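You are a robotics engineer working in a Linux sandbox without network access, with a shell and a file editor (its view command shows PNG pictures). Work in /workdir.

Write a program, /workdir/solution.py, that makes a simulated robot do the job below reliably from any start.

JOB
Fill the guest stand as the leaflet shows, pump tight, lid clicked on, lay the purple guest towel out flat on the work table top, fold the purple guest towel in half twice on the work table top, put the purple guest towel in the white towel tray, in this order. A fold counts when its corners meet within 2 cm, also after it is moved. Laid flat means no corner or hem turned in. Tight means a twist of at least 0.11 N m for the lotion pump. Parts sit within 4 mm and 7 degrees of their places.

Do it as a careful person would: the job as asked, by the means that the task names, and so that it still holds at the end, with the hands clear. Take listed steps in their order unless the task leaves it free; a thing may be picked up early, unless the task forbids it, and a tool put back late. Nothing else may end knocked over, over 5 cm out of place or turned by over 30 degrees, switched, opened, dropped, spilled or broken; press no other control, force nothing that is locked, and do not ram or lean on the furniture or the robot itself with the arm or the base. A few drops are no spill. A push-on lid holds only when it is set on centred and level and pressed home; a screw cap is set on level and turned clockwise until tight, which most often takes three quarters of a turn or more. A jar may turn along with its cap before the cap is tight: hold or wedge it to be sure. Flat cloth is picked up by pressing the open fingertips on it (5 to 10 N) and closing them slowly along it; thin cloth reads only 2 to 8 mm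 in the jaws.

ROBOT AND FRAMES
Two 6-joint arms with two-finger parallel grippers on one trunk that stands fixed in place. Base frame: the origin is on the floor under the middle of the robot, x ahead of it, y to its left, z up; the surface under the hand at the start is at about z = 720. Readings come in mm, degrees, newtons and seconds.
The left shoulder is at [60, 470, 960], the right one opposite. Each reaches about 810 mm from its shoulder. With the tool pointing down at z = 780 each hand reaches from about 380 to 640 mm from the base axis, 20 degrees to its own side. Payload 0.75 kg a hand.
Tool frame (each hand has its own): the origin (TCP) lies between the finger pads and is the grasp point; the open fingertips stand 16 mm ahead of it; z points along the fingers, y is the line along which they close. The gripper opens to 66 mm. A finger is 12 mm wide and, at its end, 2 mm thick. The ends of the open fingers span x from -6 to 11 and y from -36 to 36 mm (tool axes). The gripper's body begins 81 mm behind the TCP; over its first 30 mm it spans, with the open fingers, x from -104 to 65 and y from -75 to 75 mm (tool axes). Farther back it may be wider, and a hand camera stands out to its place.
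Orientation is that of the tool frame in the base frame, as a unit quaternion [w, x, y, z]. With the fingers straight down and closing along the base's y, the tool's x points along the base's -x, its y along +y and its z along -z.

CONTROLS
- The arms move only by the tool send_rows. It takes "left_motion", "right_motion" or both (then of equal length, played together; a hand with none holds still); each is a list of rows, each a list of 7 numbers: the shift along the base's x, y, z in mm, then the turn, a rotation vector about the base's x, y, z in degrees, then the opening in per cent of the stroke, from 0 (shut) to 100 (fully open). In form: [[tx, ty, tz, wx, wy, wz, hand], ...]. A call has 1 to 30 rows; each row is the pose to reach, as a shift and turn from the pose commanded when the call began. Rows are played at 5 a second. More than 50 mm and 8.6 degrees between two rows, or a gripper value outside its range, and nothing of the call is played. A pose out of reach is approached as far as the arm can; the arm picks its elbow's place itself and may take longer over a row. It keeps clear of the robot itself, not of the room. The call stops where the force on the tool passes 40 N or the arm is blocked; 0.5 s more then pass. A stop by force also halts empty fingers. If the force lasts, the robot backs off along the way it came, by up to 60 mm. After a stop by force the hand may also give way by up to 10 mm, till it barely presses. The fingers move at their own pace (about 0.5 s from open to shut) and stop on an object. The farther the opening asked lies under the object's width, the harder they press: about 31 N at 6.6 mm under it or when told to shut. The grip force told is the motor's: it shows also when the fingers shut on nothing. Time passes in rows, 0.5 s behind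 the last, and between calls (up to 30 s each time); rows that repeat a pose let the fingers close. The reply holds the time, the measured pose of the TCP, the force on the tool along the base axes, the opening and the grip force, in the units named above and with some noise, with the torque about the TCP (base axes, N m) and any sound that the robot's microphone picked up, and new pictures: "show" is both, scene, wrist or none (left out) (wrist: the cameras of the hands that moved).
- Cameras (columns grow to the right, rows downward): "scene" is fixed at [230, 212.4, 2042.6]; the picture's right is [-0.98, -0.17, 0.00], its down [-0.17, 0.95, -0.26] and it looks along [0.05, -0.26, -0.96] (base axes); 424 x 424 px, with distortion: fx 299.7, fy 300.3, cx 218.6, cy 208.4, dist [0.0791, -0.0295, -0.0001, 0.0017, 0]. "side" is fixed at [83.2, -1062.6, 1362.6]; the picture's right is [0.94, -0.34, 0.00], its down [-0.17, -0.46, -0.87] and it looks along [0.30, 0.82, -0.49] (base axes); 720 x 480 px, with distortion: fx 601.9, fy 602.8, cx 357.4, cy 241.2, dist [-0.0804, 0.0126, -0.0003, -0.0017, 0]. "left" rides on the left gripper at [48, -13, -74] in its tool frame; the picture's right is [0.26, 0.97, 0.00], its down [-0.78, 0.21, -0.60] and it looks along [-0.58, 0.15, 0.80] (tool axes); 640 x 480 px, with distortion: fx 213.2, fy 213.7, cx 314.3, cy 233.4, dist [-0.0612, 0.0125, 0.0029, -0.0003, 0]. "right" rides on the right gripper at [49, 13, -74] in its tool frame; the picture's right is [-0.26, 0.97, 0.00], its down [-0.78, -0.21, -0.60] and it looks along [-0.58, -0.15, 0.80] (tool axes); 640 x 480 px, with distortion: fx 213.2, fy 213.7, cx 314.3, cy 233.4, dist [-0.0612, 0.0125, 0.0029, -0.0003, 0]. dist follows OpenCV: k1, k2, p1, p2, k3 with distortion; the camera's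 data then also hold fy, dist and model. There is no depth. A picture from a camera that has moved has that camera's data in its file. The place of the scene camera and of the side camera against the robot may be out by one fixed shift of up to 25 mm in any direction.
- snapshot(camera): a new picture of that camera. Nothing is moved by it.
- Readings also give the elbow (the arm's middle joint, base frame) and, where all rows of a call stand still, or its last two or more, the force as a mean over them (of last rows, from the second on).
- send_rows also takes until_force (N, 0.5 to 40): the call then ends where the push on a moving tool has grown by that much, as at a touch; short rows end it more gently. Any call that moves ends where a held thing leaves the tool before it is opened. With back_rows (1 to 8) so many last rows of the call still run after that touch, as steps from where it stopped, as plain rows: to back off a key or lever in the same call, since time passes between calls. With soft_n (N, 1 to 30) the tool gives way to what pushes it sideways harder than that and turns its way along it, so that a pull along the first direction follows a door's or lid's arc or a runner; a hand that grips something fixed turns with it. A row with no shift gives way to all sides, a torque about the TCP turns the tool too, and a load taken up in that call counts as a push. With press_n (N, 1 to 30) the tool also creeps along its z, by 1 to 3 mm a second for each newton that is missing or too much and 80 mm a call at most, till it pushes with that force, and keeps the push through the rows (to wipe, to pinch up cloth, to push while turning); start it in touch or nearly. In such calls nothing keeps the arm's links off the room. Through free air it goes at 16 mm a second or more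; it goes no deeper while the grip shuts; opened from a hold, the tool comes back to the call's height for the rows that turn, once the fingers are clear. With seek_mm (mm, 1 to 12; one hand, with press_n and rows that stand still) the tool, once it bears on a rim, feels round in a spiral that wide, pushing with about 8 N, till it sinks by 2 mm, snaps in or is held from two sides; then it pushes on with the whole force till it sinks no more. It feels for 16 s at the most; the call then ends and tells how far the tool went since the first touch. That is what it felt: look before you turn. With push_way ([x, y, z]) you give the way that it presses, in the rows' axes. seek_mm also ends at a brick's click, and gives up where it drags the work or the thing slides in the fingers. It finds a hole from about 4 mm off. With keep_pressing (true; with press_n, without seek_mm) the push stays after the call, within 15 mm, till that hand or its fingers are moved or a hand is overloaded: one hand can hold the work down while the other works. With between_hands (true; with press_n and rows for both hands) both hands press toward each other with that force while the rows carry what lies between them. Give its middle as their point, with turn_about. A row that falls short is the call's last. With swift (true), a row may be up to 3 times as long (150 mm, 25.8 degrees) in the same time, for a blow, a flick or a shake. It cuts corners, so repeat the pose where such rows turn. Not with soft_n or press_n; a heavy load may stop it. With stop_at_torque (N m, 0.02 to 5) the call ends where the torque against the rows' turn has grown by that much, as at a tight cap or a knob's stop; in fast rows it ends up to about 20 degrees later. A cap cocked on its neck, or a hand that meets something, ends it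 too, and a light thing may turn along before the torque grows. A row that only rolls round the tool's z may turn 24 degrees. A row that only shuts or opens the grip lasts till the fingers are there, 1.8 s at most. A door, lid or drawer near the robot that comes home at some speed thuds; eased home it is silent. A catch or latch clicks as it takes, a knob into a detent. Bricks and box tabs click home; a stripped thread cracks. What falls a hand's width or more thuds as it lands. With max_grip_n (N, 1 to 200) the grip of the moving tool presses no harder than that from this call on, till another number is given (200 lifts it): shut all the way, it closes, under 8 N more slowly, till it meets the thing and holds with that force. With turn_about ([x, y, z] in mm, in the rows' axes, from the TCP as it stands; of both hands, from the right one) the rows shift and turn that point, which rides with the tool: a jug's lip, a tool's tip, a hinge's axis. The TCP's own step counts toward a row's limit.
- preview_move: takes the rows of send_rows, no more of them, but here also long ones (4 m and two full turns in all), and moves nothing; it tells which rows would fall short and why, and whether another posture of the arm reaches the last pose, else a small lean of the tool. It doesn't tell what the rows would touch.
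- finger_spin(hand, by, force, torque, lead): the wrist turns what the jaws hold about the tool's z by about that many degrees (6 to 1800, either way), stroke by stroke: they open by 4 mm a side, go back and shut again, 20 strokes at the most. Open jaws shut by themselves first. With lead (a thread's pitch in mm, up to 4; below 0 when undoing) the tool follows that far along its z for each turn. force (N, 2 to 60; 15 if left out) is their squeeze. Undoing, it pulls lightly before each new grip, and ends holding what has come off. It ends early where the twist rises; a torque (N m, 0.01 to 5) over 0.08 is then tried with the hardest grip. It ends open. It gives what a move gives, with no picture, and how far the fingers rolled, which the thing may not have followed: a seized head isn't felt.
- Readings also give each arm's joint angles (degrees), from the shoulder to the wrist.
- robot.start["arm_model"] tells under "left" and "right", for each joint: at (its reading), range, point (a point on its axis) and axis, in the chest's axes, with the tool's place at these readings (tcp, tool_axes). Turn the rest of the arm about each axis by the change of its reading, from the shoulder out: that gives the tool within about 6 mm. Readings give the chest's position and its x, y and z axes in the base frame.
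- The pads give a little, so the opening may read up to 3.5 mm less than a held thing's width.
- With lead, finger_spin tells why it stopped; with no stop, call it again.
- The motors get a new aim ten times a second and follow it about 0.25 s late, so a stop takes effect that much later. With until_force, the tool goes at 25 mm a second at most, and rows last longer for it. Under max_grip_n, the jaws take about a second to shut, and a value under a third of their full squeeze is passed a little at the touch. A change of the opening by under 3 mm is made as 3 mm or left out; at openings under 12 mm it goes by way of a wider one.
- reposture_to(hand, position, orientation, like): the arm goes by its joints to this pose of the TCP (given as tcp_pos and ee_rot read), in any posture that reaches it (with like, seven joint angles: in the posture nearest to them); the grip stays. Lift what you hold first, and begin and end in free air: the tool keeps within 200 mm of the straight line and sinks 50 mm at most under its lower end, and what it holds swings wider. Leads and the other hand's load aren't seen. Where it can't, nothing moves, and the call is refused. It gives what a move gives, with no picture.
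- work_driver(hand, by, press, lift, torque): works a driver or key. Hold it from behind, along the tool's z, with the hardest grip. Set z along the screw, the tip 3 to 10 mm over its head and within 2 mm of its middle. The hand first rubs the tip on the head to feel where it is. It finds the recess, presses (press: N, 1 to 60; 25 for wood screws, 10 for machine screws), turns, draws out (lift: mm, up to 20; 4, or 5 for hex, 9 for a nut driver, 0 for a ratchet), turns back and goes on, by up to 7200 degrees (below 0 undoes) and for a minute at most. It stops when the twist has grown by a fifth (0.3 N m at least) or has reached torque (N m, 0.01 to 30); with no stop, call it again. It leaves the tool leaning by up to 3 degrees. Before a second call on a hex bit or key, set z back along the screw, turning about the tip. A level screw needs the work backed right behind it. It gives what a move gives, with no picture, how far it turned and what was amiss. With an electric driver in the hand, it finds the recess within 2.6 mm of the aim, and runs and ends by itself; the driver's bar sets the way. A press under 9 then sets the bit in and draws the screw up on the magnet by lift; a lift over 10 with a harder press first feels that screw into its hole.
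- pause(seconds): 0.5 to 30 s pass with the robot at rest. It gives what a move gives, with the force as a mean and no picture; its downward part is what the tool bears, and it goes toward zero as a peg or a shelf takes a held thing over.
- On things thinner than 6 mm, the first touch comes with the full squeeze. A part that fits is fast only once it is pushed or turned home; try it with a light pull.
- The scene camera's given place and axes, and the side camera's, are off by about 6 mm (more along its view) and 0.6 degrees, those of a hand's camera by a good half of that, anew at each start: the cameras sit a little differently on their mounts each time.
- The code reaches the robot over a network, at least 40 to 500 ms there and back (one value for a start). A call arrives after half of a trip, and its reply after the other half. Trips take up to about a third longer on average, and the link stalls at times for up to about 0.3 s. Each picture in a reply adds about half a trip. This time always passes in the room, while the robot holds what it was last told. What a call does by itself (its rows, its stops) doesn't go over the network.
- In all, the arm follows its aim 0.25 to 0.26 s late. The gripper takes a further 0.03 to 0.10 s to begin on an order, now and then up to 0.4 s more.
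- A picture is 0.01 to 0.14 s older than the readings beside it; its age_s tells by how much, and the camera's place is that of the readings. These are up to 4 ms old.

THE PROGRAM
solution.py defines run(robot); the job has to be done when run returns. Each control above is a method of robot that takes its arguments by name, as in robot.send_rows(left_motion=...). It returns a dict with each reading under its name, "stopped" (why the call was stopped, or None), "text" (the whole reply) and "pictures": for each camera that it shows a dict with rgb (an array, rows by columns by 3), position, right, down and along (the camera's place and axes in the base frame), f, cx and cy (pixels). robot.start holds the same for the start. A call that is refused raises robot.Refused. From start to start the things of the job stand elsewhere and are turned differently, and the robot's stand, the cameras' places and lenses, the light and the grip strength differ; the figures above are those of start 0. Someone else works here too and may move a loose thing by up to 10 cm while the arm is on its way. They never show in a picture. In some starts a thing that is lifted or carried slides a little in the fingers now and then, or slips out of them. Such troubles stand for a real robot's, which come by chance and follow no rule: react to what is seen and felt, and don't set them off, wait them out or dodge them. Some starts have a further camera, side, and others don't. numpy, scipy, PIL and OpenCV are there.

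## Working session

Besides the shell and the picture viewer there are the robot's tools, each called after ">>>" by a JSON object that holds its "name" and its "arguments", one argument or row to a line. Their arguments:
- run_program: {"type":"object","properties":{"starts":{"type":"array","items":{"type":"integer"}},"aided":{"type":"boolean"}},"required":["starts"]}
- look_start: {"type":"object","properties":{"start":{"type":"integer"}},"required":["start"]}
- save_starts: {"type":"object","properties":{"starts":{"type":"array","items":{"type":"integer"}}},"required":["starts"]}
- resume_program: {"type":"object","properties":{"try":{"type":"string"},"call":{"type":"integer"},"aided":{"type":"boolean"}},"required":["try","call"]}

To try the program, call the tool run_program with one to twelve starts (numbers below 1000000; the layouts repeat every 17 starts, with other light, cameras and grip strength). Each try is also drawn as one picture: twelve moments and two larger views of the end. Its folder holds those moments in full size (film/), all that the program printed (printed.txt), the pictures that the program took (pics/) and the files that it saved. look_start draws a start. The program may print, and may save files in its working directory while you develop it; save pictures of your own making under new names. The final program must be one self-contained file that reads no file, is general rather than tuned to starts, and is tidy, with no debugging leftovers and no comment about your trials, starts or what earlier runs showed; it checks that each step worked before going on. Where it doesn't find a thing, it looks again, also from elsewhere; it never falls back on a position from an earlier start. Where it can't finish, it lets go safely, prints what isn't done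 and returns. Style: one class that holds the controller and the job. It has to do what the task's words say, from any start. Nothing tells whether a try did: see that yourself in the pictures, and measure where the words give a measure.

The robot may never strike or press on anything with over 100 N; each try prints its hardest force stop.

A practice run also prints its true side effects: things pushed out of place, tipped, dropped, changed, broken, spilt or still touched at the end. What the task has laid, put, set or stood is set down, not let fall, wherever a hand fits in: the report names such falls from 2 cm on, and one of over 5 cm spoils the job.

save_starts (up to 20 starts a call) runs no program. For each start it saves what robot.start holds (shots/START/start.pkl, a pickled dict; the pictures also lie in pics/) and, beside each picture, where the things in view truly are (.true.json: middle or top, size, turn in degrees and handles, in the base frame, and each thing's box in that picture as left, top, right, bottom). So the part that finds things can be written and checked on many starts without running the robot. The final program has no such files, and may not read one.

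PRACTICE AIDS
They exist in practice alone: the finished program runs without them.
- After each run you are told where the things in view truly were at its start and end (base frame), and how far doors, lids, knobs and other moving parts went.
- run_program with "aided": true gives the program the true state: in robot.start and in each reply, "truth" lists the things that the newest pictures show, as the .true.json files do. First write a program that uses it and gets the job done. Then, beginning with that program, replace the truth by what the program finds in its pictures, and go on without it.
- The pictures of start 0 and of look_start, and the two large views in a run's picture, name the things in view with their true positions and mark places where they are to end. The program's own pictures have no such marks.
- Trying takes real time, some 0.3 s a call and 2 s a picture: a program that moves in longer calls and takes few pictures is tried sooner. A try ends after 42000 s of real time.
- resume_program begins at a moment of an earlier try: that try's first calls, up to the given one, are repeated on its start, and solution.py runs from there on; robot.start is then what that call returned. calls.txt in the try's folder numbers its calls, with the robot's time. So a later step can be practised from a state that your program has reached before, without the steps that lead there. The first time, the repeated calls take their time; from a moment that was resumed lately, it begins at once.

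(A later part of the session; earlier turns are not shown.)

```bash
cd /workdir/dev; cat job_towel.py
```

```text
    # ------------------------------------------------------------ seeing and taking cloth

    def stand_by(self, hand):
        goal = tool_at([330, 360 * SIDE[hand], TABLE + 260], tool_axes())
        if np.linalg.norm(offset(goal, self.pose(hand))) > 20:
            self.travel(hand, goal, STROKE)

    def free_band(self, depth=SHORT):
        """Where the towel's near edge belongs, and the right and left ends of the free table behind it."""
        near = max(PEDESTAL[0] + 74, self.top_of('blue tray')[:, 0].min() - 10)
        tops = [np.r_[self.top_of('blue tray', 8), self.top_of('stand', 8)], self.top_of('white tray', 8)]
        right, left = (top[(top[:, 0] > near - 15) & (top[:, 0] < near + depth + 35), 1] for top in tops)
        return near, right.max(initial=-400), left.min(initial=400)

    def towel_place(self):
        """The middle of the towel's near edge when it lies flat between the trays, with room for a finger on its left."""
        near, right, left = self.free_band()
        spare = left - right - LONG
        return np.array([near, right + LONG / 2 + np.clip(spare - 48, min(18, spare / 2), 45)])

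    def see_towel(self, hand, point, level=TABLE + 3):
        """The towel's outline and corners, from as many views as it takes to see all of it."""
        self.stand_by(OTHER[hand])
        views, spot = [], np.array(point[:2])
        for heading in (0, 0, 25, -25, 50):
            views.append(self.look_down(hand, np.clip(spot, [270, -400], [600, 400]), 350, heading * -SIDE[hand]))
            outline, unsure = towel_outline(views, level)
            if len(outline) > 100 and not unsure.any():
                break
            if len(outline) > 100:
                spot = outline[np.argmax(sum(np.roll(unsure, k) * (40 - abs(k)) for k in range(-39, 40)))] - [10, 0]
            else:
                spot = point[:2] + turn([0, 0, 100 * len(views)])[:2, 0] * 130
        if len(outline) < 100:
            raise Trouble('the towel was not found')
        show_corners(outline, corners_of(outline, unsure)); peek(self, self.robot, 'seen')
        return outline, corners_of(outline, unsure)

    def see_corner(self, hand, point, within):
        """The corner that the hand's camera shows nearest to point, or None."""
        corners = [c for c in corners_of(*towel_outline([self.look(hand)])) if np.linalg.norm(c.point - point) < within]
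        return min(corners, key=lambda c: np.linalg.norm(c.point - point), default=None)

    def see_edge(self, point, outward, level):
        """From above it, the towel's edge near point that faces outward: its middle and which way it faces."""
        for height, ahead in ((150, 0), (190, 40), (190, -40)):
            spot = np.r_[point + ahead * outward, TABLE + height]
            self.travel('left', self.aloft('left', spot, angle_of(outward) - 90), STROKE, show=True)
            seen = towel_outline([self.look('left')], level)
            edge = edge_of(*seen, point, outward, 40)
            if edge:
                return middle_of(*seen, *edge), edge[1]
        raise Trouble("the towel's edge was not found")

    def cloth_grasp(self, hand, point, heading, leeway, opening=40, other=(), room=5):
        """The pose with both fingertips down on point that closes about across heading, clear of the other arm's points; or None."""
        bearing, options, other = self.bearing(hand, point), [], np.reshape(other, (-1, 3))
        points = np.concatenate([self.obstacles(), self.top_of('blue tray', 8.0), other])
        points[points[:, 0] <= PEDESTAL[0]] += [12, 0, 12]
        if point[0] < self.free_band()[0] - 35:
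            return None
        for way in heading + np.arange(-180, 180, 15):
            off, outward = abs(wrap(way - heading, 180)), abs(wrap(way - bearing))
            cost = off / leeway + outward / 90 + 1.5 * (abs(wrap(way - heading)) > 90)
            options += [(cost + abs(lean) / 15, way, lean) for lean in range(-24, 41, 4) if off <= 3 * leeway and outward < 150]
        for _, way, lean in sorted(options):
            pose = tool_at(np.r_[point[:2], TABLE + 3], tool_axes(way, lean))
            if self.reach(hand, apply(pose, WRIST)) < 610 and self.room(hand, lifted(pose, 5), opening, points) > room \
                    and cdist(forearm(self.arm[hand], pose), other).min(initial=np.inf) > 45 \
                    and all(self.room_in_joints(hand, lifted(pose, up)) > 3 for up in (-10, 70)):
                return pose
        return None

    def corner_grasp(self, hand, corner, toward, other=()):
        """A grasp for a corner: on the hem that leads toward a point if it lies clean, else round its tip, else farther along."""
        along, across = sorted(corner.edges, key=lambda edge: edge @ (corner.point - toward))
        across = unit(across - across @ along * along)
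        options = [(inset * along + 12 * across, along, 10 + inset / 8) for inset in (INSET, 35, 60, 85)]
        options.insert(1, (17 * corner.inward, corner.inward, 25))
        for shift, way, leeway in options[int(abs(corner.angle - 90) > 20 or corner.flaw > 7):]:
            grasp = self.cloth_grasp(hand, corner.point + shift, angle_of(way), leeway, other=other)
            if grasp is not None:
                return grasp
        return None

    def aloft(self, hand, point, heading):
        """The pose with the fingertips at point that leans away from the shoulder as little as its reach allows."""
        out, options = turn([0, 0, self.bearing(hand, point)]), []
        for lean in range(0, 70, 4):
            pose = tool_at(point, turn(-lean * out[:, 1]) @ tool_axes(heading))
            options.append((self.room_in_joints(hand, pose), pose))
            if options[-1][0] > 6:
                break
        return max(options, key=lambda option: option[0])[1]

    def reach(self, hand, point):
        return np.linalg.norm(point[..., :2] - self.arm[hand]['points'][0][:2], axis=-1)

    def tips(self, hand):
        return apply(self.pose(hand), TIP)

    def span(self):
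        return np.linalg.norm(self.tips('left') - self.tips('right'))

    def pinch(self, hand, grasp, opening, force, rise=12.0):
        """Press the open fingertips on the cloth, close them along it and lift; gives the thickness held."""
        self.move(hand, self.way_round(hand, self.pose(hand), lifted(grasp, rise + 35)) + [lifted(grasp, rise + 2)], opening, speed=80)
        self.settle(hand, lifted(grasp, rise), 3.0, 2)
        aim = self.pressing(hand, grasp[:3, 3] + [0, 0, 2], force)
        self.move(hand, frame(aim, grasp[:3, :3]), speed=20, touch=True, show=True)
        say('  pressed', hand, round(heading_of(grasp)), round(np.degrees(np.arccos(-grasp[2, 2]))), self.tips(hand) - apply(grasp, TIP), self.reply[hand + '_force'])
        self.grip({hand: 0}, int(opening / 4.4))
        self.adrift.add(hand)
        self.move(hand, lifted(self.pose(hand), 20), speed=40, show=True)
        say('  closed', self.gap(hand))
        return self.gap(hand)

    def take_corner(self, hand, corner, toward):
        """Pinch up a corner, by sight; gives how far from it the grasp lies."""
        for force in (10, 13, 16):
            other = self.other_arm(hand)
            grasp = self.corner_grasp(hand, corner, toward, other)
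            if grasp is None:
                break
            self.travel(hand, lifted(grasp, 75), STROKE, show=True)
            corner = self.see_corner(hand, corner.point, 45)
            grasp = corner and self.corner_grasp(hand, corner, toward, other)
            if grasp is None:
                break
            if self.pinch(hand, grasp, 40, force) > THIN:
                return np.linalg.norm(apply(grasp, TIP)[:2] - corner.point)
        raise Trouble('a corner of the towel could not be taken')

    def lead(self, stops, headings, opening=None, within=np.inf, **options):
        """Move fingertips through stops (x, y, height over the table); unless they are to open, they must keep the cloth."""
        for first in (0, -1):
            paths = {hand: [self.aloft(hand, np.add(stop, [0, 0, TABLE]), headings[hand]) for stop in stops[hand][first:]] for hand in stops}
            stopped = self.glide(paths, opening and dict.fromkeys(stops, opening), **{'speed': 80, **options})
            if not opening and min(map(self.gap, stops)) < THIN:
                raise Trouble('the towel slipped')
            say('    led', len(self.robot.log), *[offset(self.pose(hand), paths[hand][-1])[:3] for hand in stops])
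            if not stopped and (first or max(np.linalg.norm(offset(paths[hand][-1], self.pose(hand))[:3]) for hand in stops) < within):
                return
        raise Trouble(f'an arm was stopped: {stopped}')

    def release(self, points, headings, way, opening, sweep=((33, 8),)):
        """Open the fingers at points while they go on this way, so that they drag nothing back.

        The sweep (ahead, up) then strokes the hem out."""
        def stops(*steps):
            return {hand: [point + np.r_[ahead * way, rise] for ahead, rise in steps] for hand, point in points.items()}

        self.lead(stops((opening / 2 - 4, 0)), headings, opening, speed=20)
        self.lead(stops(*sweep, (sweep[-1][0], 80)), headings, opening, speed=50, show=True)

    def put_down(self):
        """Lower whatever cloth the hands hold onto the table and let go of it; a hand alone draws it a little to its side."""
        shut, near = [hand for hand in HANDS if self.opening[hand] == 0], self.towel_place()
        full, goals = [hand for hand in shut if self.gap(hand) > THIN], {}
        for hand in (hand for hand in HANDS if hand not in full and (full or hand in shut)):
            self.grip({hand: max(45, self.opening[hand])})
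            self.stand_by(hand)
        for hand in full:
            spot, farthest = self.tips(hand)[:2] - near + [0, 50 * SIDE[hand] * (len(full) == 1)], 120 + 130 * (self.tips(hand)[2] < TABLE + 70)
            goals[hand] = self.aloft(hand, np.r_[near + np.clip(spot, [50, -140], [farthest, 140]), TABLE + 25], self.heading(hand))
        if full:
            self.glide(goals, speed=60)
            self.grip(dict.fromkeys(full, 45))
            self.glide({hand: lifted(self.pose(hand), 80) for hand in full})

    # ------------------------------------------------------------ laying the towel out

    @staticmethod
    def making_way(pose, left, right):
        """Where the left hand, which has taken its corner at pose, waits while the right one takes the other."""
        shift = np.clip(260 - np.linalg.norm(left.point - right.point), 0, 60)
        return frame(pose[:3, 3] + [0, shift, min(shift, 20)], pose[:3, :3])

    def hands_for(self, ends):
        """Which hand best takes which of two corners, and how far from them both the grasps lie; None if there is no way."""
        options = [(np.inf, None)]
        for left, right in (pair for pair in (ends, ends[::-1]) if pair[0].point[1] > pair[1].point[1] - 40):
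            first = self.corner_grasp('left', left, right.point)
            if first is not None:
                taken = [arm_points('left', self.arm['left'], lifted(self.making_way(first, left, right), up)) for up in (-50, 20)]
                second = self.corner_grasp('right', right, left.point, np.concatenate(taken) - [0, 8, 0])
                if second is not None:
                    miss = np.linalg.norm(apply(first, TIP)[:2] - left.point) + np.linalg.norm(apply(second, TIP)[:2] - right.point)
                    options.append((miss + (right.point[1] - left.point[1]) / 100, {'left': left, 'right': right}))
        return min(options, key=lambda option: option[0])

    def take_pair(self, pair):
        """Pinch up a corner with each hand; gives how far from them both the grasps lie."""
        left, right = pair['left'], pair['right']
        self.travel('right', self.aloft('right', np.r_[np.clip(right.point - [0, 70], [300, -400], [520, -280]), TABLE + 230], 50))
        miss = self.take_corner('left', left, right.point)
        waiting = self.making_way(self.pose('left'), left, right)
        if waiting[1, 3] > self.pose('left')[1, 3] + 3:
            self.move('left', [lifted(self.pose('left'), 15), waiting], speed=60)
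        return miss + self.take_corner('right', right, left.point)

    def spread(self):
        """With the towel in both hands: lift it, pull it taut and draw it down onto the table, toward the robot.

        Each hand faces along the hem about as it did when it took it, so that no corner is twisted. Gives the length
        of cloth between the hands."""
        def both(*stops):
            return {hand: [np.r_[near + [ahead, SIDE[hand] * width / 2], height] for ahead, width, height in stops] for hand in HANDS}

        near, span, headings, lifts = self.towel_place(), np.clip(self.span() - 15, 225, 345), {}, {}
        for hand in HANDS:
            away = abs(wrap(self.heading(hand) - angle_of(self.tips(OTHER[hand]) - self.tips(hand)))) > 100
            headings[hand], bearing = SIDE[hand] * (50 if away else -50), self.bearing(hand, self.tips(hand))
            halfway = (bearing + wrap(self.heading(hand) - bearing) + headings[hand]) / 2
            lifts[hand] = [lifted(self.pose(hand), 60), self.aloft(hand, self.tips(hand) + [0, SIDE[hand] * max(0, 130 - self.span() / 2), 130], halfway)]
        self.glide(lifts)
        self.lead(both((160, span, 340), (160, span + 10, 340)), headings, speed=100)
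        for span in np.arange(span + 25, 385, 15):
            before = self.span()
            self.lead(both((160, span, 340)), headings, speed=40, touch=True)
            say('  span', round(span), round(self.span() - before, 1), self.gap('left'), self.gap('right'))
            if self.span() - before < 9.8:
                break
        peek(self, self.robot, 'taut %s %.0f' % (list(headings.values()), self.span()))
        span = self.span() - 8
        hang, last = min(LONG - 25, SHORT * LONG / (span + 55)), min(span, LONG - 2 * INSET)
        headings = {hand: FACING[hand] if span > SHORT and headings[hand] * FACING[hand] > 0 else headings[hand] for hand in HANDS}
        self.lead(both((370, span, hang + 10)), headings)
        self.call('pause', seconds=1)
        end = 28 if span > SHORT else 48
        self.lead(both((260, span, hang - 35), (end + 47, span, 50), (end, last, 12)), headings, within=8, show=True)
        self.release({hand: stops[0] for hand, stops in both((end, last, 12)).items()}, headings, np.array([-0.3, 0]), 30)
        return span

    def draw_out(self, corners):
        """Let the towel hang by the first corner that can be had, and draw it down across the table so that others show."""
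        hand, corner = next(((hand, corner) for corner in corners for hand in HANDS[::-1]
                             if self.corner_grasp(hand, corner, corner.point) is not None), (None, None))
        if not hand:
            raise Trouble('no corner of the towel can be taken')
        near, side = self.towel_place(), SIDE[hand]
        self.stand_by(OTHER[hand])
        self.take_corner(hand, corner, corner.point)
        self.move(hand, lifted(self.pose(hand), 100))
        stops = [np.r_[near + [ahead, side * across], height] for ahead, across, height in ((190, -130, 430), (90, 150, 12))]
        self.lead({hand: stops[:1]}, FACING, speed=100)
        self.call('pause', seconds=1.5)
        self.lead({hand: stops[1:]}, FACING)
        self.release({hand: stops[1]}, FACING, np.zeros(2), 36)

    def flatten(self):
        """Lay the towel out flat between the trays; gives its far corners.

        It takes a long hem to do so. Once that is found it is kept; after a short hem or a diagonal, one of the
        two corners is changed. The longer this takes, the more is left to chance."""
        def count(ends, points):
            return sum(any(np.linalg.norm(end.point - point) < 65 for point in points) for end in ends)

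        def cost(ends):
            beyond, kept = np.linalg.norm(ends[0].point - ends[1].point) - LONG, count(ends, held)
            return sum(map(doubt_in, ends)) + max(beyond / 2, -beyond / 5) + keeping[kept] + \
                28 * (kept < 2 and not on_outline(outline, *ends)) + 25 * count(ends, missed) + chance.uniform(0, 8 * max(0, attempt - 4))

        held, length, turned, missed, chance = self.hem, LONG, True, [], np.random.default_rng(0)
        for attempt in range(20):
            try:
                outline, corners = self.see_towel('right', self.towel_place() + [70, 0])
                far = self.far_corners(outline, corners)
                if far:
                    return far
                share = area_of(outline) / (LONG * SHORT)
                if length < LONG - 40 or (attempt and share < 0.62):
                    keeping = (30, 0, 70)
                else:
                    keeping = (25, 30, 0) if turned and share < 0.93 else (0, 30, 15)
                pair = len(missed) % 5 < 4 and self.best_pair([(cost(ends), ends) for ends in combinations(corners, 2)])
                if pair:
                    missed += [corner.point for corner in pair.values()]
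                    length = self.take_pair(pair) + self.spread()
                    held, turned = [self.tips(hand)[:2] for hand in HANDS], not count(pair.values(), held)
                    say('  length', length)
                else:
                    corners.sort(key=lambda corner: doubt_in(corner) + 25 * count([corner], missed))
                    missed += [corner.point for corner in corners[:1]]
                    self.draw_out(corners)
                    held = []
                missed = []
            except Trouble as trouble:
                print(trouble)
                self.put_down()
        raise Trouble('the towel would not lie flat')

    def best_pair(self, options):
        """Of (cost, two corners), the cheapest that can be taken, counting in how well; by hand, or None."""
        least, best = np.inf, None
        for cost, ends in sorted(options, key=lambda option: option[0]):
            if cost + 8 < least and np.linalg.norm(ends[0].point - ends[1].point) > 170:
                miss, pair = self.hands_for(ends)
                if cost + miss / 4 < least:
                    least, best = cost + miss / 4, pair
        return best

    def far_corners(self, outline, corners):
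        """The far corners, by hand, if the towel lies flat and crosswise with nothing turned in and can be taken there."""
        sides = rectangle_of(corners)
        if not sides or area_of(outline) < 0.96 * LONG * SHORT:
            return None
        far, lengths = sides
        say('  sides', lengths)
        if np.abs(lengths - [LONG, SHORT, LONG, SHORT]).max() > 20 or max(c.flaw for c in corners) > 8:
            return None
        for hand in HANDS:
            grasp = self.corner_grasp(hand, far[hand], far[OTHER[hand]].point)
            if grasp is None or np.linalg.norm(apply(grasp, TIP)[:2] - far[hand].point) > 25 or abs(wrap(heading_of(grasp) - FACING[hand])) > 30:
                return None
        return far

    # ------------------------------------------------------------ folding the towel and putting it away

    def fold_lengthwise(self, far):
        """Bring the far corners onto the near ones, which makes a strip.

        The towel is first pulled taut, which shows how deep each hand has bitten into it. It folds like paper,
        so the hands keep square to its lower half; how high they go sets where it folds."""
        def both(*stops):
            points = [np.c_[middle + np.outer([span / 2, -span / 2], left) + np.outer(ahead, out), height * np.ones(2)] for ahead, height in stops]
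            return dict(zip(HANDS, np.swapaxes(points, 0, 1))), {hand: askew[hand] + angle_of(out) for hand in HANDS}

        def see_near_edge():
            ends = np.array([self.see_near_corner(hand, middle + (SIDE[hand] * LONG / 2 + STAGGER) * left, out, SIDE[hand] * left) for hand in HANDS])
            along = unit(ends[0] - ends[1])
            peek(self, self.robot, 'top %s' % np.round(ends).tolist())
            return ends, ends.mean(0) - STAGGER * along, np.array([along[1], -along[0]]), along

        self.take_pair(far)
        tips, span = [self.tips(hand)[:2] for hand in HANDS], self.span()
        left = unit(tips[0] - tips[1])
        out = np.array([left[1], -left[0]])
        askew = {hand: self.heading(hand) - angle_of(out) for hand in HANDS}
        middle = np.mean(tips, 0) - (SHORT - 28) * out
        middle += max(10.0, self.free_band()[0] + 12 + abs(left[0]) * LONG / 2 - middle[0]) * out
        self.lead(*both((SHORT - 28, 22)))
        tips = [self.tips(hand)[:2] for hand in HANDS]
        self.lead(*both((SHORT - 75, 58), (SHORT - 118, 80)), speed=60, show=True)
        corners, middle, out, left = see_near_edge()
        deep = np.clip(SHORT - 15 - (tips - corners) @ out, -8, 25)
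        top = 98 - deep.clip(0)
        say('NOTE deep', deep)
        self.lead(*both((145, top), (125, top - 2), (78, 0.72 * top)), speed=60, show=True)
        corners, middle, out, left = see_near_edge()
        points, headings = both((26 + 0.3 * deep, 18))
        self.lead(points, headings, within=4, speed=60, show=True)
        peek(self, self.robot, 'down')
        self.hem = list(corners)
        self.release({hand: points[hand][0] for hand in HANDS}, headings, -out, 32)

    def see_strip(self):
        """The middle of the towel's left end and which way that faces, if it lies folded once; else None."""
        outline = self.see_towel('right', self.towel_place() + [70, 0], TABLE + 9)[0]
        end, outward, size = box_of(outline, [0, 1])
        say('  strip', size, round(area_of(outline) / size.prod(), 2))
        if abs(size[0] - LONG - 5) > 22 or abs(size[1] - 2 * HALF_STRIP) > 14 or area_of(outline) < 0.85 * size.prod():
            return None
        return end, outward

    def see_near_corner(self, hand, point, out, aside):
        """Where the towel's near edge and its side meet, if the hand's camera shows them, else point; the corner itself may be curled."""
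        seen = towel_outline([self.look(hand)])
        near = edge_of(*seen, point - 45 * aside, -out, 30)
        side = near and edge_of(*seen, near[0] + 45 * aside + 55 * out, aside, 30)
        if not side:
            say('NOTE near corner unseen', hand)
            return point
        return near[0] + (side[0] - near[0]) @ aside * (aside - near[1] @ aside / (near[1] @ out) * out)

    def end_grasp(self, end, outward, bite):
        """A grasp with one finger beyond the strip's end, as near to its middle as there is room, and its opening."""
        for beyond, aside, room in ((10, 0, 5), (6, 0, 1), (6, 15, 1), (6, -15, 1), (5, 0, -4), (5, 30, -4), (5, -30, -4)):
            point = end + (beyond - bite) / 2 * outward + aside * np.array([-outward[1], outward[0]])
            grasp = self.cloth_grasp('left', point, angle_of(outward) - 90, 1, bite + beyond, room=room)
            if grasp is not None:
                return grasp, bite + beyond
        raise Trouble("there is no room for a finger at the towel's end")

    def take_end(self, end, outward):
        """Pinch up both layers at the strip's end; gives the way along the strip and how the grasp lies off its middle."""
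        for bite, force in ((BITE, 9), (BITE, 12), (BITE + 5, 14)):
            end, outward = self.see_edge(end, outward, TABLE + 6)
            grasp, opening = self.end_grasp(end, outward, bite)
            if self.pinch('left', grasp, opening, force, 20) > 5:
                aside = apply(grasp, TIP)[:2] - end
                return -outward, aside - aside @ outward * outward
            self.move('left', lifted(grasp, 10), speed=40)
            self.grip({'left': 40}, 6)
            self.move('left', lifted(grasp, 60))
        raise Trouble('the folded towel could not be taken by its end')

    def fold_across(self, end, outward):
        """Bring the strip's left end onto its right end; gives the middle of the new fold and which way that faces.

        The strip is first drawn within easy reach."""
        def along(*stops):
            return {'left': [np.r_[end + aside - back * way, height] for back, height in stops]}, {'left': angle_of(way) + 90}

        self.stand_by('right')
        way, aside = self.take_end(end, outward)
        say('NOTE aside', aside.round(), self.gap('left'))
        end = self.tips('left')[:2] - aside + (LONG - BITE) * way
        drag = max(0.0, min(-110, self.free_band(SHORT / 2)[2] - FOLDED - 35) - end[1])
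        end = end - drag * way
        self.lead(*along((LONG - BITE - drag + 10, 60), (LONG - BITE - 5, 65), (245, 114), (175, 122)), show=True)
        end, way = self.see_end(end, way)
        say('NOTE h', round(self.tips('left')[2] - TABLE))
        self.lead(*along((115, 88), (SPRING + 25, 46)), speed=60, show=True)
        for slide in (16, 7):
            say('NOTE slid', round((self.see_end(end, way)[0] - end) @ way))
            end = end + np.clip((self.see_end(end, way)[0] - end) @ way, -5, slide) * way
            points, heading = along((SPRING, 26))
            self.lead(points, heading, within=4, speed=40, show=True)
        say('NOTE short', round((self.see_end(end, way)[0] - self.tips('left')[:2]) @ way - SPRING)); peek(self, self.robot, 'down')
        self.release({'left': points['left'][-1]}, heading, way, 42, ((19, 20), (45, 28)))
        self.call('pause', seconds=2)
        end, way = self.see_end(end, way, TABLE + 12)
        fold, outward = self.see_edge(end - FOLDED * way, -way, TABLE + 14)
        say('  folded', (end - fold) @ way); peek(self, self.robot, 'FOLDED')
        if abs((end - fold) @ way - FOLDED) > 14:
            raise Trouble('the second fold came out crooked')
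        return fold, outward

    def see_end(self, end, way, level=TABLE + 6):
        """The middle of the strip's right end and which way it faces, brought up to date if the left hand sees it from where it is."""
        seen = towel_outline([self.look('left')], level)
        edge = edge_of(*seen, end, way, 45)
        if not edge: say('NOTE end unseen')
        return (middle_of(*seen, *edge), edge[1]) if edge else (end, way)

    def fold_towel(self):
        """Lay the towel out and fold it twice; a strip from an earlier attempt is kept if it is still in shape."""
        strip = self.hem and self.see_strip()
        if not strip:
            self.fold_lengthwise(self.flatten())
            strip = self.see_strip()
        if not strip:
            raise Trouble('the first fold came out crooked')
        self.fold = self.fold_across(*strip)

    def draw_into_tray(self, fold, outward):
        """Take the towel by its fold and draw it over the rim into the tray; hanging, its layers would part."""
        def along(*stops):
            return {'left': [np.r_[tray[:2, 3] + ahead * way, height] for ahead, height in stops
                             if ahead > min(60, (fold - tray[:2, 3]) @ way)]}

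        bite = (34, 44)[int(self.robot.start['left_tcp_pos'][0] * 10) % 2]; say('NOTE bite', bite)
        point = np.r_[fold - (bite - 10) / 2 * outward, TABLE + 5]
        point[2] += 3 if self.over('white tray', point, -34) else 34 * self.over('white tray', point, 30)
        grasp = tool_at(point, self.aloft('left', point, angle_of(outward) - 90)[:3, :3] @ turn([9, 0, 0]))
        if self.pinch('left', grasp, bite + 10, 5, 35) < 3:
            raise Trouble('the folded towel could not be taken')
        self.look('left')
        tray = self.board('white tray')
        way = max((sign * tray[:2, k] for sign in (1, -1) for k in (0, 1)), key=lambda way: way @ (tray[:2, 3] - fold + 200 * outward))
        self.move('left', lifted(self.pose('left'), TABLE + 65 - self.tips('left')[2]))
        self.lead(along((-125, 70), (-30, 70), (50, 60), (76, 45), (67, 25)), {'left': angle_of(way) - 90}, within=6, speed=60, show=True)
        self.move('left', lifted(self.pose('left'), TABLE + 12 - self.tips('left')[2]), speed=20, touch=True)
        self.grip({'left': 46}, 10)
        self.move('left', lifted(self.pose('left'), 110), show=True)
        peek(self, self.robot, 'TRAY')

    def stow_towel(self):
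        """Put the folded towel into the tray, and see that all of it lies there and is still folded."""
        fold, outward = self.fold
        for _ in range(4):
            try:
                self.draw_into_tray(fold, outward)
            except Trouble as trouble:
                print(trouble)
                self.put_down()
            outward = turn([0, 0, self.heading('left')])[:2, 1]
            outline = self.see_towel('left', self.tips('left')[:2] - FOLDED / 2 * outward, TABLE + 16)[0]
            fold, outward, size = box_of(outline, outward)
            say('NOTE stowed', size, np.abs(apply(inverse(self.board('white tray')), np.c_[outline, 0 * outline[:, 0]])).max(0))
            if self.over('white tray', np.c_[outline, np.full(len(outline), TABLE)], 6).all():
                if np.abs(size - [FOLDED, 2 * HALF_STRIP]).max() > 22:
                    print("The towel's layers may have shifted.")
                return
            fold, outward = self.see_edge(fold, outward, TABLE + 16)
        raise Trouble('the towel would not go into the tray')
```

```bash
cd /workdir/dev; sed -n 1,330p job_stand.py
```

```text
    # ------------------------------------------------------------ where the things are

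    def where(self, name):
        """The middle of a thing's foot."""
        board, point = self.stands[name]
        return apply(self.board(board), point)

    def note(self, name, point):
        board = 'stand' if self.over('stand', point) else 'blue tray'
        self.stands[name] = board, apply(inverse(self.board(board)), point)

    def over(self, board, points, margin=0.0):
        return (np.abs(apply(inverse(self.board(board)), points)[..., :2]) < np.add(BOARDS[board][:2], margin)).all(-1)

    def ground(self, points):
        """The height of what a thing would stand on at these points."""
        return TABLE + np.where(self.over('stand', points), STAND_TOP, np.where(self.over('blue tray', points), TRAY_FLOOR, 0))

    def cylinders(self, skip=()):
        """All that stands about, as upright cylinders (x, y, radius, foot, top)."""
        out = []
        for name in self.stands:
            if name not in skip and name != self.load:
                x, y, z = self.where(name)
                solids = FIXTURES.get(name) or THINGS[name].solids
                out += [(x, y, radius, z + foot, z + top) for radius, foot, top in solids]
        return out

    def load_mask(self, view):
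        """Where the thing in the hand hides the room."""
        mask = np.zeros_like(view.hidden)
        if self.load in THINGS and view.hand == 'right':
            for radius, foot, top in THINGS[self.load].solids:
                points = apply(self.in_hand, surface_of([(0, 0, radius + 1.5, foot, top)]))
                pixels = project(view.pic, self.mount['right'], points)
                cv2.fillConvexPoly(mask, cv2.convexHull(np.round(pixels).astype(np.int32)), 1)
        return mask

    def check(self, name, view, foot=None):
        """Fit a standing thing near foot, or near where it was; gives its foot and how well it fits."""
        foot = self.where(name) if foot is None else foot
        others = self.cylinders([name])
        pose, _, share = fit_round(THINGS[name], view, frame(foot), [4, 4, 0.6, 0.2, 0.2, 0.1], others, hidden=view.covered)
        return pose[:3, 3], share * (tint_share(THINGS[name], view, pose, others) > 0.25)

    def search(self, name, view, middle, span):
        """Search a view for a standing thing within span of middle; tells whether it was found."""
        steps = np.arange(-span, span, 3.0)
        feet = np.stack(np.meshgrid(middle[0] + steps, middle[1] + steps, TABLE), -1).reshape(-1, 3)
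        feet[:, 2] = self.ground(feet) + PUMP_FOOT * (name == 'pump')
        for x, y, radius, _, _ in self.cylinders([name, 'holder']):
            feet = feet[np.hypot(feet[:, 0] - x, feet[:, 1] - y) > radius + THINGS[name].solids[0][0] - 6]
        if name == 'pump':
            feet = feet[self.over('blue tray', feet, -10)]
        guesses = round_guesses(THINGS[name], view, feet, 5) if len(feet) else []
        fits = [(score, *self.check(name, view, foot)) for score, foot in guesses]
        _, foot, share = max(fits, key=lambda fit: fit[2] + 0.5 * fit[0], default=(0, None, 0))
        if share > 0.45:
            self.note(name, foot)
        return share > 0.45

    def look_down(self, hand, point, height=270.0, heading=0.0):
        """Take a view from over point, or from as near to there as the arm reaches."""
        out = turn([0, 0, self.bearing(hand, point)])
        for lean, outward, back in ((-10, 0, 0), (0, 0, 30), (0, 10, 70), (0, 25, 130), (0, 35, 200)):
            axes = turn(-outward * out[:, 1]) @ tool_axes(heading, lean)
            goal = tool_at(np.r_[point[:2], TABLE + height] - back * out[:, 0], axes, self.mount[hand][:3, 3])
            goal[0, 3] = max(goal[0, 3], PEDESTAL[0] + 70)
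            if self.room_in_joints(hand, goal) > 4:
                break
        self.travel(hand, goal, STROKE, show=True)
        return self.look(hand)

    def views_of(self, hand, point, first=270):
        """Views of a place, from one side after another."""
        for x, y, height, heading in ((0, 0, first, 0), (-20, -40, 290, 30), (-20, 50, 290, -30), (50, 0, 340, 0), (0, 0, 230, 60)):
            yield self.look_down(hand, np.add(point[:2], [x, y]), height, heading)

    def locate_board(self, hand, name, point):
        self.known.discard(name)
        if not any(self.find_board(view, name) for view in self.views_of(hand, point)):
            raise Trouble(f'the {name} was not found')

    def locate(self, name, point, span=130, height=270):
        """Find a standing thing anew; gives the view that showed it."""
        self.stands.pop(name, None)
        for view in self.views_of('right', point, height):
            if self.search(name, view, point, span):
                return view
        raise Trouble(f'the {name} was not found')

    def survey(self):
        """Find the tray, the stand and all that is to go onto it."""
        view = self.look('right')
        for name, ahead in (('blue tray', 0), ('stand', 150)):
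            if not self.find_board(view, name):
                self.locate_board('right', name, self.pose('right')[:2, 3] + [ahead, 0])
        self.note('socket', apply(self.board('stand'), SOCKET * [1, 1, 0]))
        for board, names in (('stand', ['lid']), ('blue tray', ['mug', 'flask', 'soap', 'dish', 'pot', 'pump'])):
            view = self.look_down('right', self.board(board)[:3, 3])
            for name in [name for name in names if not self.search(name, view, self.board(board)[:3, 3], 130)]:
                self.locate(name, self.board(board)[:3, 3], 220)
        self.note('holder', self.where('pump') - [0, 0, PUMP_FOOT])

    # ------------------------------------------------------------ keeping clear

    def joints_at(self, hand, goal):
        """Like joints_for, but in the arm's usual posture whatever its present one."""
        bearing, side = self.bearing(hand, apply(goal, WRIST)), -SIDE[hand]
        return self.joints_for(hand, goal, np.array([side * bearing, 25, 80, 0, 70, side * wrap(bearing - heading_of(goal))]))

    def room_in_joints(self, hand, goal):
        """How far, in degrees, the joints stay from their limits with the tool at goal; negative if out of reach."""
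        return self.joints_at(hand, goal)[1]

    def obstacles(self, skip=()):
        points = [[(PEDESTAL[0] - back, y, z) for y in range(-650, 650, 20)
                   for back, z in ((0, PEDESTAL[1]), (0, PEDESTAL[1] - 25), (25, PEDESTAL[1]), (50, PEDESTAL[1]))]]
        if self.cylinders(skip):
            points.append(surface_of(self.cylinders(skip)))
        return np.concatenate(points + [self.top_of(board) for board in ('stand', 'white tray') if board in self.known])

    def top_of(self, board, step=20.0):
        """Points all over a board, at the height of its top or rim."""
        a, b, z = BOARDS[board]
        x, y = np.meshgrid(*[np.linspace(-half, half, int(2 + 2 * half / step)) for half in (a, b)])
        return apply(self.board(board), np.c_[x.ravel(), y.ravel(), np.full(x.size, z)])

    def room(self, hand, pose, opening, points, with_load=False):
        """The least distance of the hand, and of its load if asked, from the points."""
        points = points[np.linalg.norm(points - pose[:3, 3], axis=1) < 240]
        if not len(points):
            return 100.0
        room = room_between(hand_boxes(hand, opening), pose, points)
        if with_load and hand == 'right' and self.load:
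            local = apply(inverse(pose @ self.in_hand), points)
            radius, length = BULK[self.load]
            beyond = np.c_[np.hypot(local[:, 0], local[:, 1]) - radius, -local[:, 2], local[:, 2] - length]
            room = min(room, np.linalg.norm(beyond.clip(0), axis=1).min())
        return room

    def other_arm(self, hand):
        return arm_points(OTHER[hand], self.arm[OTHER[hand]], self.pose(OTHER[hand]))

    def travel(self, hand, goal, opening=None, **options):
        """Go up, across and down to goal, no higher than is needed to clear everything."""
        start, points = self.pose(hand), np.r_[self.obstacles(), self.other_arm(hand)]
        size, lowest, ways = max(self.gap(hand), opening or 0), min(start[2, 3], goal[2, 3]), []
        for height in np.arange(lowest, max(lowest + 1, 1060), 8.0):
            way = self.way_round(hand, *[lifted(pose, max(0, height - pose[2, 3])) for pose in (start, goal)])
            ways.append((min(min(self.room(hand, pose, size, points, True), pose[2, 3] - lowest + 12) for pose in way), way))
            if ways[-1][0] > 9:
                break
        stopped = self.move(hand, max(ways, key=lambda way: round(way[0]))[1] + [goal], opening, **options)
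        if stopped:
            self.move(hand, lifted(self.pose(hand), 30), until_force=20)
            raise Trouble(f'the {hand} arm was stopped: {stopped}')

    def way_round(self, hand, start, goal):
        """Poses from start, about where the hand is, to goal, along which the joints turn evenly and so stay in range."""
        first, last = (within_range(self.arm[hand], q) for q, _ in (self.joints_for(hand, start), self.joints_at(hand, goal)))
        return [self.pose(hand, q) for q in np.linspace(first, last, int(2 + np.abs((last - first) / [2, 2, 3, 6, 4, 9]).max()))]

    def roomiest(self, poses, opening, skip, rise=60.0):
        """Of (cost, pose) pairs for the right hand, the reachable pose with most room, at and above it."""
        points = self.obstacles(skip)
        rooms = [min(self.room('right', lifted(pose, up), opening, points) for up in (0, 15, 30)) for _, pose in poses]
        order = np.argsort([cost - min(room, 14) for room, (cost, _) in zip(rooms, poses)])
        for least, margin in ((min(4, max(rooms) - 2), 9), (0, 3)):
            for k in order:
                if rooms[k] > max(0, least) and all(self.room_in_joints('right', lifted(poses[k][1], up)) > margin for up in (-5, rise)):
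                    return poses[k][1]
        raise Trouble('there is no room for the hand')

    # ------------------------------------------------------------ picking up and setting down

    def lean_for(self, point):
        """How far the tool has to lean outward to reach point with ease, and to keep off the standing brush."""
        tall = self.obstacles()
        tall = tall[(tall[:, 2] > TABLE + 120) & (tall[:, 0] > PEDESTAL[0])]
        for lean in (0, 8, 16, 24):
            poses = [tool_at(point, tool_axes(heading, lean), PAD) for heading in range(10, 51, 10)]
            if self.room_in_joints('right', poses[0]) > 7 and max(self.room('right', pose, 40, tall) for pose in poses) > 13:
                return lean
        return 30

    def pick(self, name, goal, headings=HEADINGS):
        """Take a standing thing between the fingers and lift it a little, held so that it can be set down at goal."""
        thing = THINGS[name]
        (width, height), top = thing.grip, max(solid[2] for solid in thing.solids)
        opening = min(STROKE, max(width + 16, 36))
        for _ in range(5):
            foot = self.where(name)
            lean = max(self.lean_for(point + [0, 0, height]) for point in (foot, goal))
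            grasp = self.roomiest([(abs(heading - headings[0]) / 30, tool_at(foot + [0, 0, height], tool_axes(heading, lean), PAD))
                                   for heading in headings], opening, [name] + ['holder'] * (name == 'pump'))
            self.travel('right', lifted(grasp, top - height + 30), opening, show=True)
            for rise in (top - height + 8, 0):
                seen, share = self.check(name, self.look('right'))
                if share < 0.4 or np.linalg.norm(seen - foot) > 8:
                    break
                self.note(name, seen)
                grasp = tool_at(np.r_[seen[:2], foot[2] + height], grasp[:3, :3], PAD)
                if rise:
                    self.move('right', lifted(grasp, rise), speed=60, show=True)
            else:
                self.settle('right', lifted(grasp, top - height + 8), 1.5)
                self.move('right', grasp, speed=40, until_force=12)
                if self.pose('right')[2, 3] < grasp[2, 3] + 4.5 and self.close_on(name, grasp):
                    return
                self.grip({'right': opening})
            self.move('right', lifted(self.pose('right'), top - height + 10))
            self.locate(name, foot)
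        raise Trouble(f'the {name} could not be picked up')

    def close_on(self, name, grasp):
        width = THINGS[name].grip[0]
        self.settle('right', grasp, 1.5, 2)
        self.grip({'right': max(0.0, width - 20)}, 6)
        if abs(self.gap('right') + 1.5 - width) > 4:
            return False
        self.in_hand = inverse(self.pose('right')) @ frame(self.where(name))
        self.in_hand[1, 3] *= 0.3
        self.load, self.taken_at, self.as_taken = name, self.pose('right'), self.in_hand
        return True

    def holds(self):
        return self.gap('right') > self.opening['right'] + 5

    def see_load(self, view):
        """Measure how the load lies in the fingers, also if it has slid or tipped; tells whether it was seen there."""
        thing, tool = THINGS[self.load], self.pose('right')
        if not self.holds():
            return False
        pose, pads = tool @ self.in_hand, apply(tool, PAD)
        lever = np.eye(6)
        lever[:3, 3:] = np.radians(np.cross(np.eye(3), pose[:3, 3] - pads)).T
        mix = lever @ np.kron(np.eye(2), tool[:3, :3]) * [1.5, 0.8, 1.5, 1.0, 2.0, 0.2]
        fits = [fit_round(thing, view, pose, mix @ mix.T * (0.05 if self.load == 'brush' else 1))]
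        for slides, tips in (((4, -4, 8, -8, 12, -12, 17, -17), (0,)), ((0, 6, -6, 12), (-7, 7, -14, 14, -22, 22))):
            if max(fit[2] for fit in fits) < 0.62:
                fits += [fit_round(thing, view, nudged(pose, lever @ np.r_[0, 0, -slide, tip * tool[:3, 1]]), mix @ mix.T)
                         for slide in slides for tip in tips]
        pose, _, share = max(fits, key=lambda fit: fit[2] + 0.06 * (fit is fits[0]))
        say('    load', len(fits), round(share, 2), (inverse(tool) @ pose)[:3, 3], turn_of(pose[:3, :3])[:2])
        if share > 0.4 and self.load == 'pump':
            x, y, z = pose[:3, 3]
            tip, _, seen = fit_round(TUBE, view, pose, [1.5, 1.5, 0.1, 0.1, 0.1, 0.1], [(x, y, 13.3, z + 33, z + 47.5)], (5, 3, 2))
            say('    tip', round(seen, 2), tip[:3, 3] - pose[:3, 3])
            if seen > 0.6:
                swing = np.degrees(np.cross(tip[:3, 3] - pose[:3, 3], pose[:3, 2]) / 45)
                pose = frame(tip[:3, 3], turn(swing) @ pose[:3, :3])
        if share > 0.4:
            self.in_hand = inverse(tool) @ pose
        return share > 0.4

    def holding(self, foot, heading):
        """The tool pose in which the load stands upright with its foot at foot."""
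        axes = tool_axes(heading)
        up = axes @ self.in_hand[:3, 2]
        tilt = np.cross(up, [0, 0, 1])
        return tool_at(foot, turn(unit(tilt) * np.degrees(np.arccos(min(1.0, up[2])))) @ axes, self.in_hand[:3, 3])

    def load_foot(self):
        return (self.pose('right') @ self.in_hand)[:3, 3]

    def align(self, target, heading, within, under=None):
        """Bring the load's foot to target(), by sight; under is the thing that it is to go onto."""
        for _ in range(6):
            view = self.look('right')
            if not self.see_load(view):
                raise Trouble(f'the {self.load} slipped')
            if under:
                foot, share = self.check(under, view)
                say('    under', round(share, 2), foot - self.where(under))
                if share > 0.3 and np.linalg.norm(foot - self.where(under)) < 3:
                    self.note(under, np.r_[foot[:2], self.where(under)[2]])
            goal, miss = self.holding(target(), heading), self.load_foot() - target()
            if self.room('right', goal, self.gap('right'), self.obstacles([under])) < -2 or self.room_in_joints('right', goal) < 0:
                raise Trouble(f'the {self.load} has tipped in the fingers')
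            if np.hypot(*miss[:2]) < within and abs(miss[2]) < 2 and np.abs(offset(goal, self.pose('right'))[3:]).max() < 1:
                break
            if self.move('right', nudged(goal, np.r_[miss * 0.15, 0, 0, 0]), speed=40, show=True):
                raise Trouble(f'the {self.load} could not be brought over its place')
        say('  aligned', _, miss)

    def carry(self, target, rise, skip=(), headings=HEADINGS):
        """Carry the load until its foot hovers by rise over target; gives the hand's heading."""
        poses = [(abs(heading) / 30, self.holding(target, heading)) for heading in headings]
        best = self.roomiest(poses, min(STROKE, self.gap('right') + 14), skip, rise + 25)
        self.travel('right', lifted(best, rise), speed=100, show=True)
        return next(heading for heading, (_, pose) in zip(headings, poses) if pose is best)

    def lower(self, foot, heading):
        """Lower the load toward foot, with the soft arm as a spring; gives how far above it the load has stayed."""
        self.move('right', self.holding(foot, heading), speed=25, touch=True)
        return self.load_foot()[2] - foot[2]

    def hook(self, rim, heading, side):
        """Tip the load, lower its near side past a rim, draw it against that, which centres it, and level it.

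        side is 1 for a cap that goes over the rim and -1 for a foot that goes into it."""
        out, left = turn([0, 0, self.bearing('right', rim)])[:, :2].T

        def pose(shift, rise, force, tilt):
            foot = self.pressing('right', rim + side * shift * out + [0, 0, rise], force)
            return tool_at(foot, turn(-tilt * left) @ self.holding(foot, heading)[:3, :3], self.in_hand[:3, 3])

        self.move('right', [pose(-4, 7, 0, 8), pose(-4, -1, 1, 8)], speed=25, touch=True)
        self.move('right', pose(2.5, -2, 1.5, 8), speed=15, touch=True)
        self.move('right', pose(1.5, -5.5, 2.5, -1), speed=10, touch=True, show=True)
        self.see_load(self.look('right'))

    def insert(self, place, depth, heading, within=0.7, under=None, force=2.5, probe=1.5, straight=8):
        """Lower the load onto place(), which lies by depth under the rim that it has to pass.

        The camera tells distance poorly, so further tries lie by probe nearer and farther;
        after so many straight tries the load is hooked in."""
        for count, shift in enumerate((0, -1, 1, 0, -2, 2, -1, 1)[:straight + 4]):
            def seat(rise=0.0):
                return place() + (count < straight) * shift * probe * turn([0, 0, heading])[:, 0] + [0, 0, rise]

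            if count < straight:
                self.align(lambda: seat(depth + 4), heading, within, under)
                self.lower(seat(max(-2, depth - 8)), heading)
            else:
                self.align(lambda: seat(depth + 7), heading, 1.2)
                self.hook(seat(depth), heading, -1)
            say('  lowered', self.load_foot()[2] - seat(depth - 8)[2], self.load_foot() - seat(), self.reply['right_force'])
```

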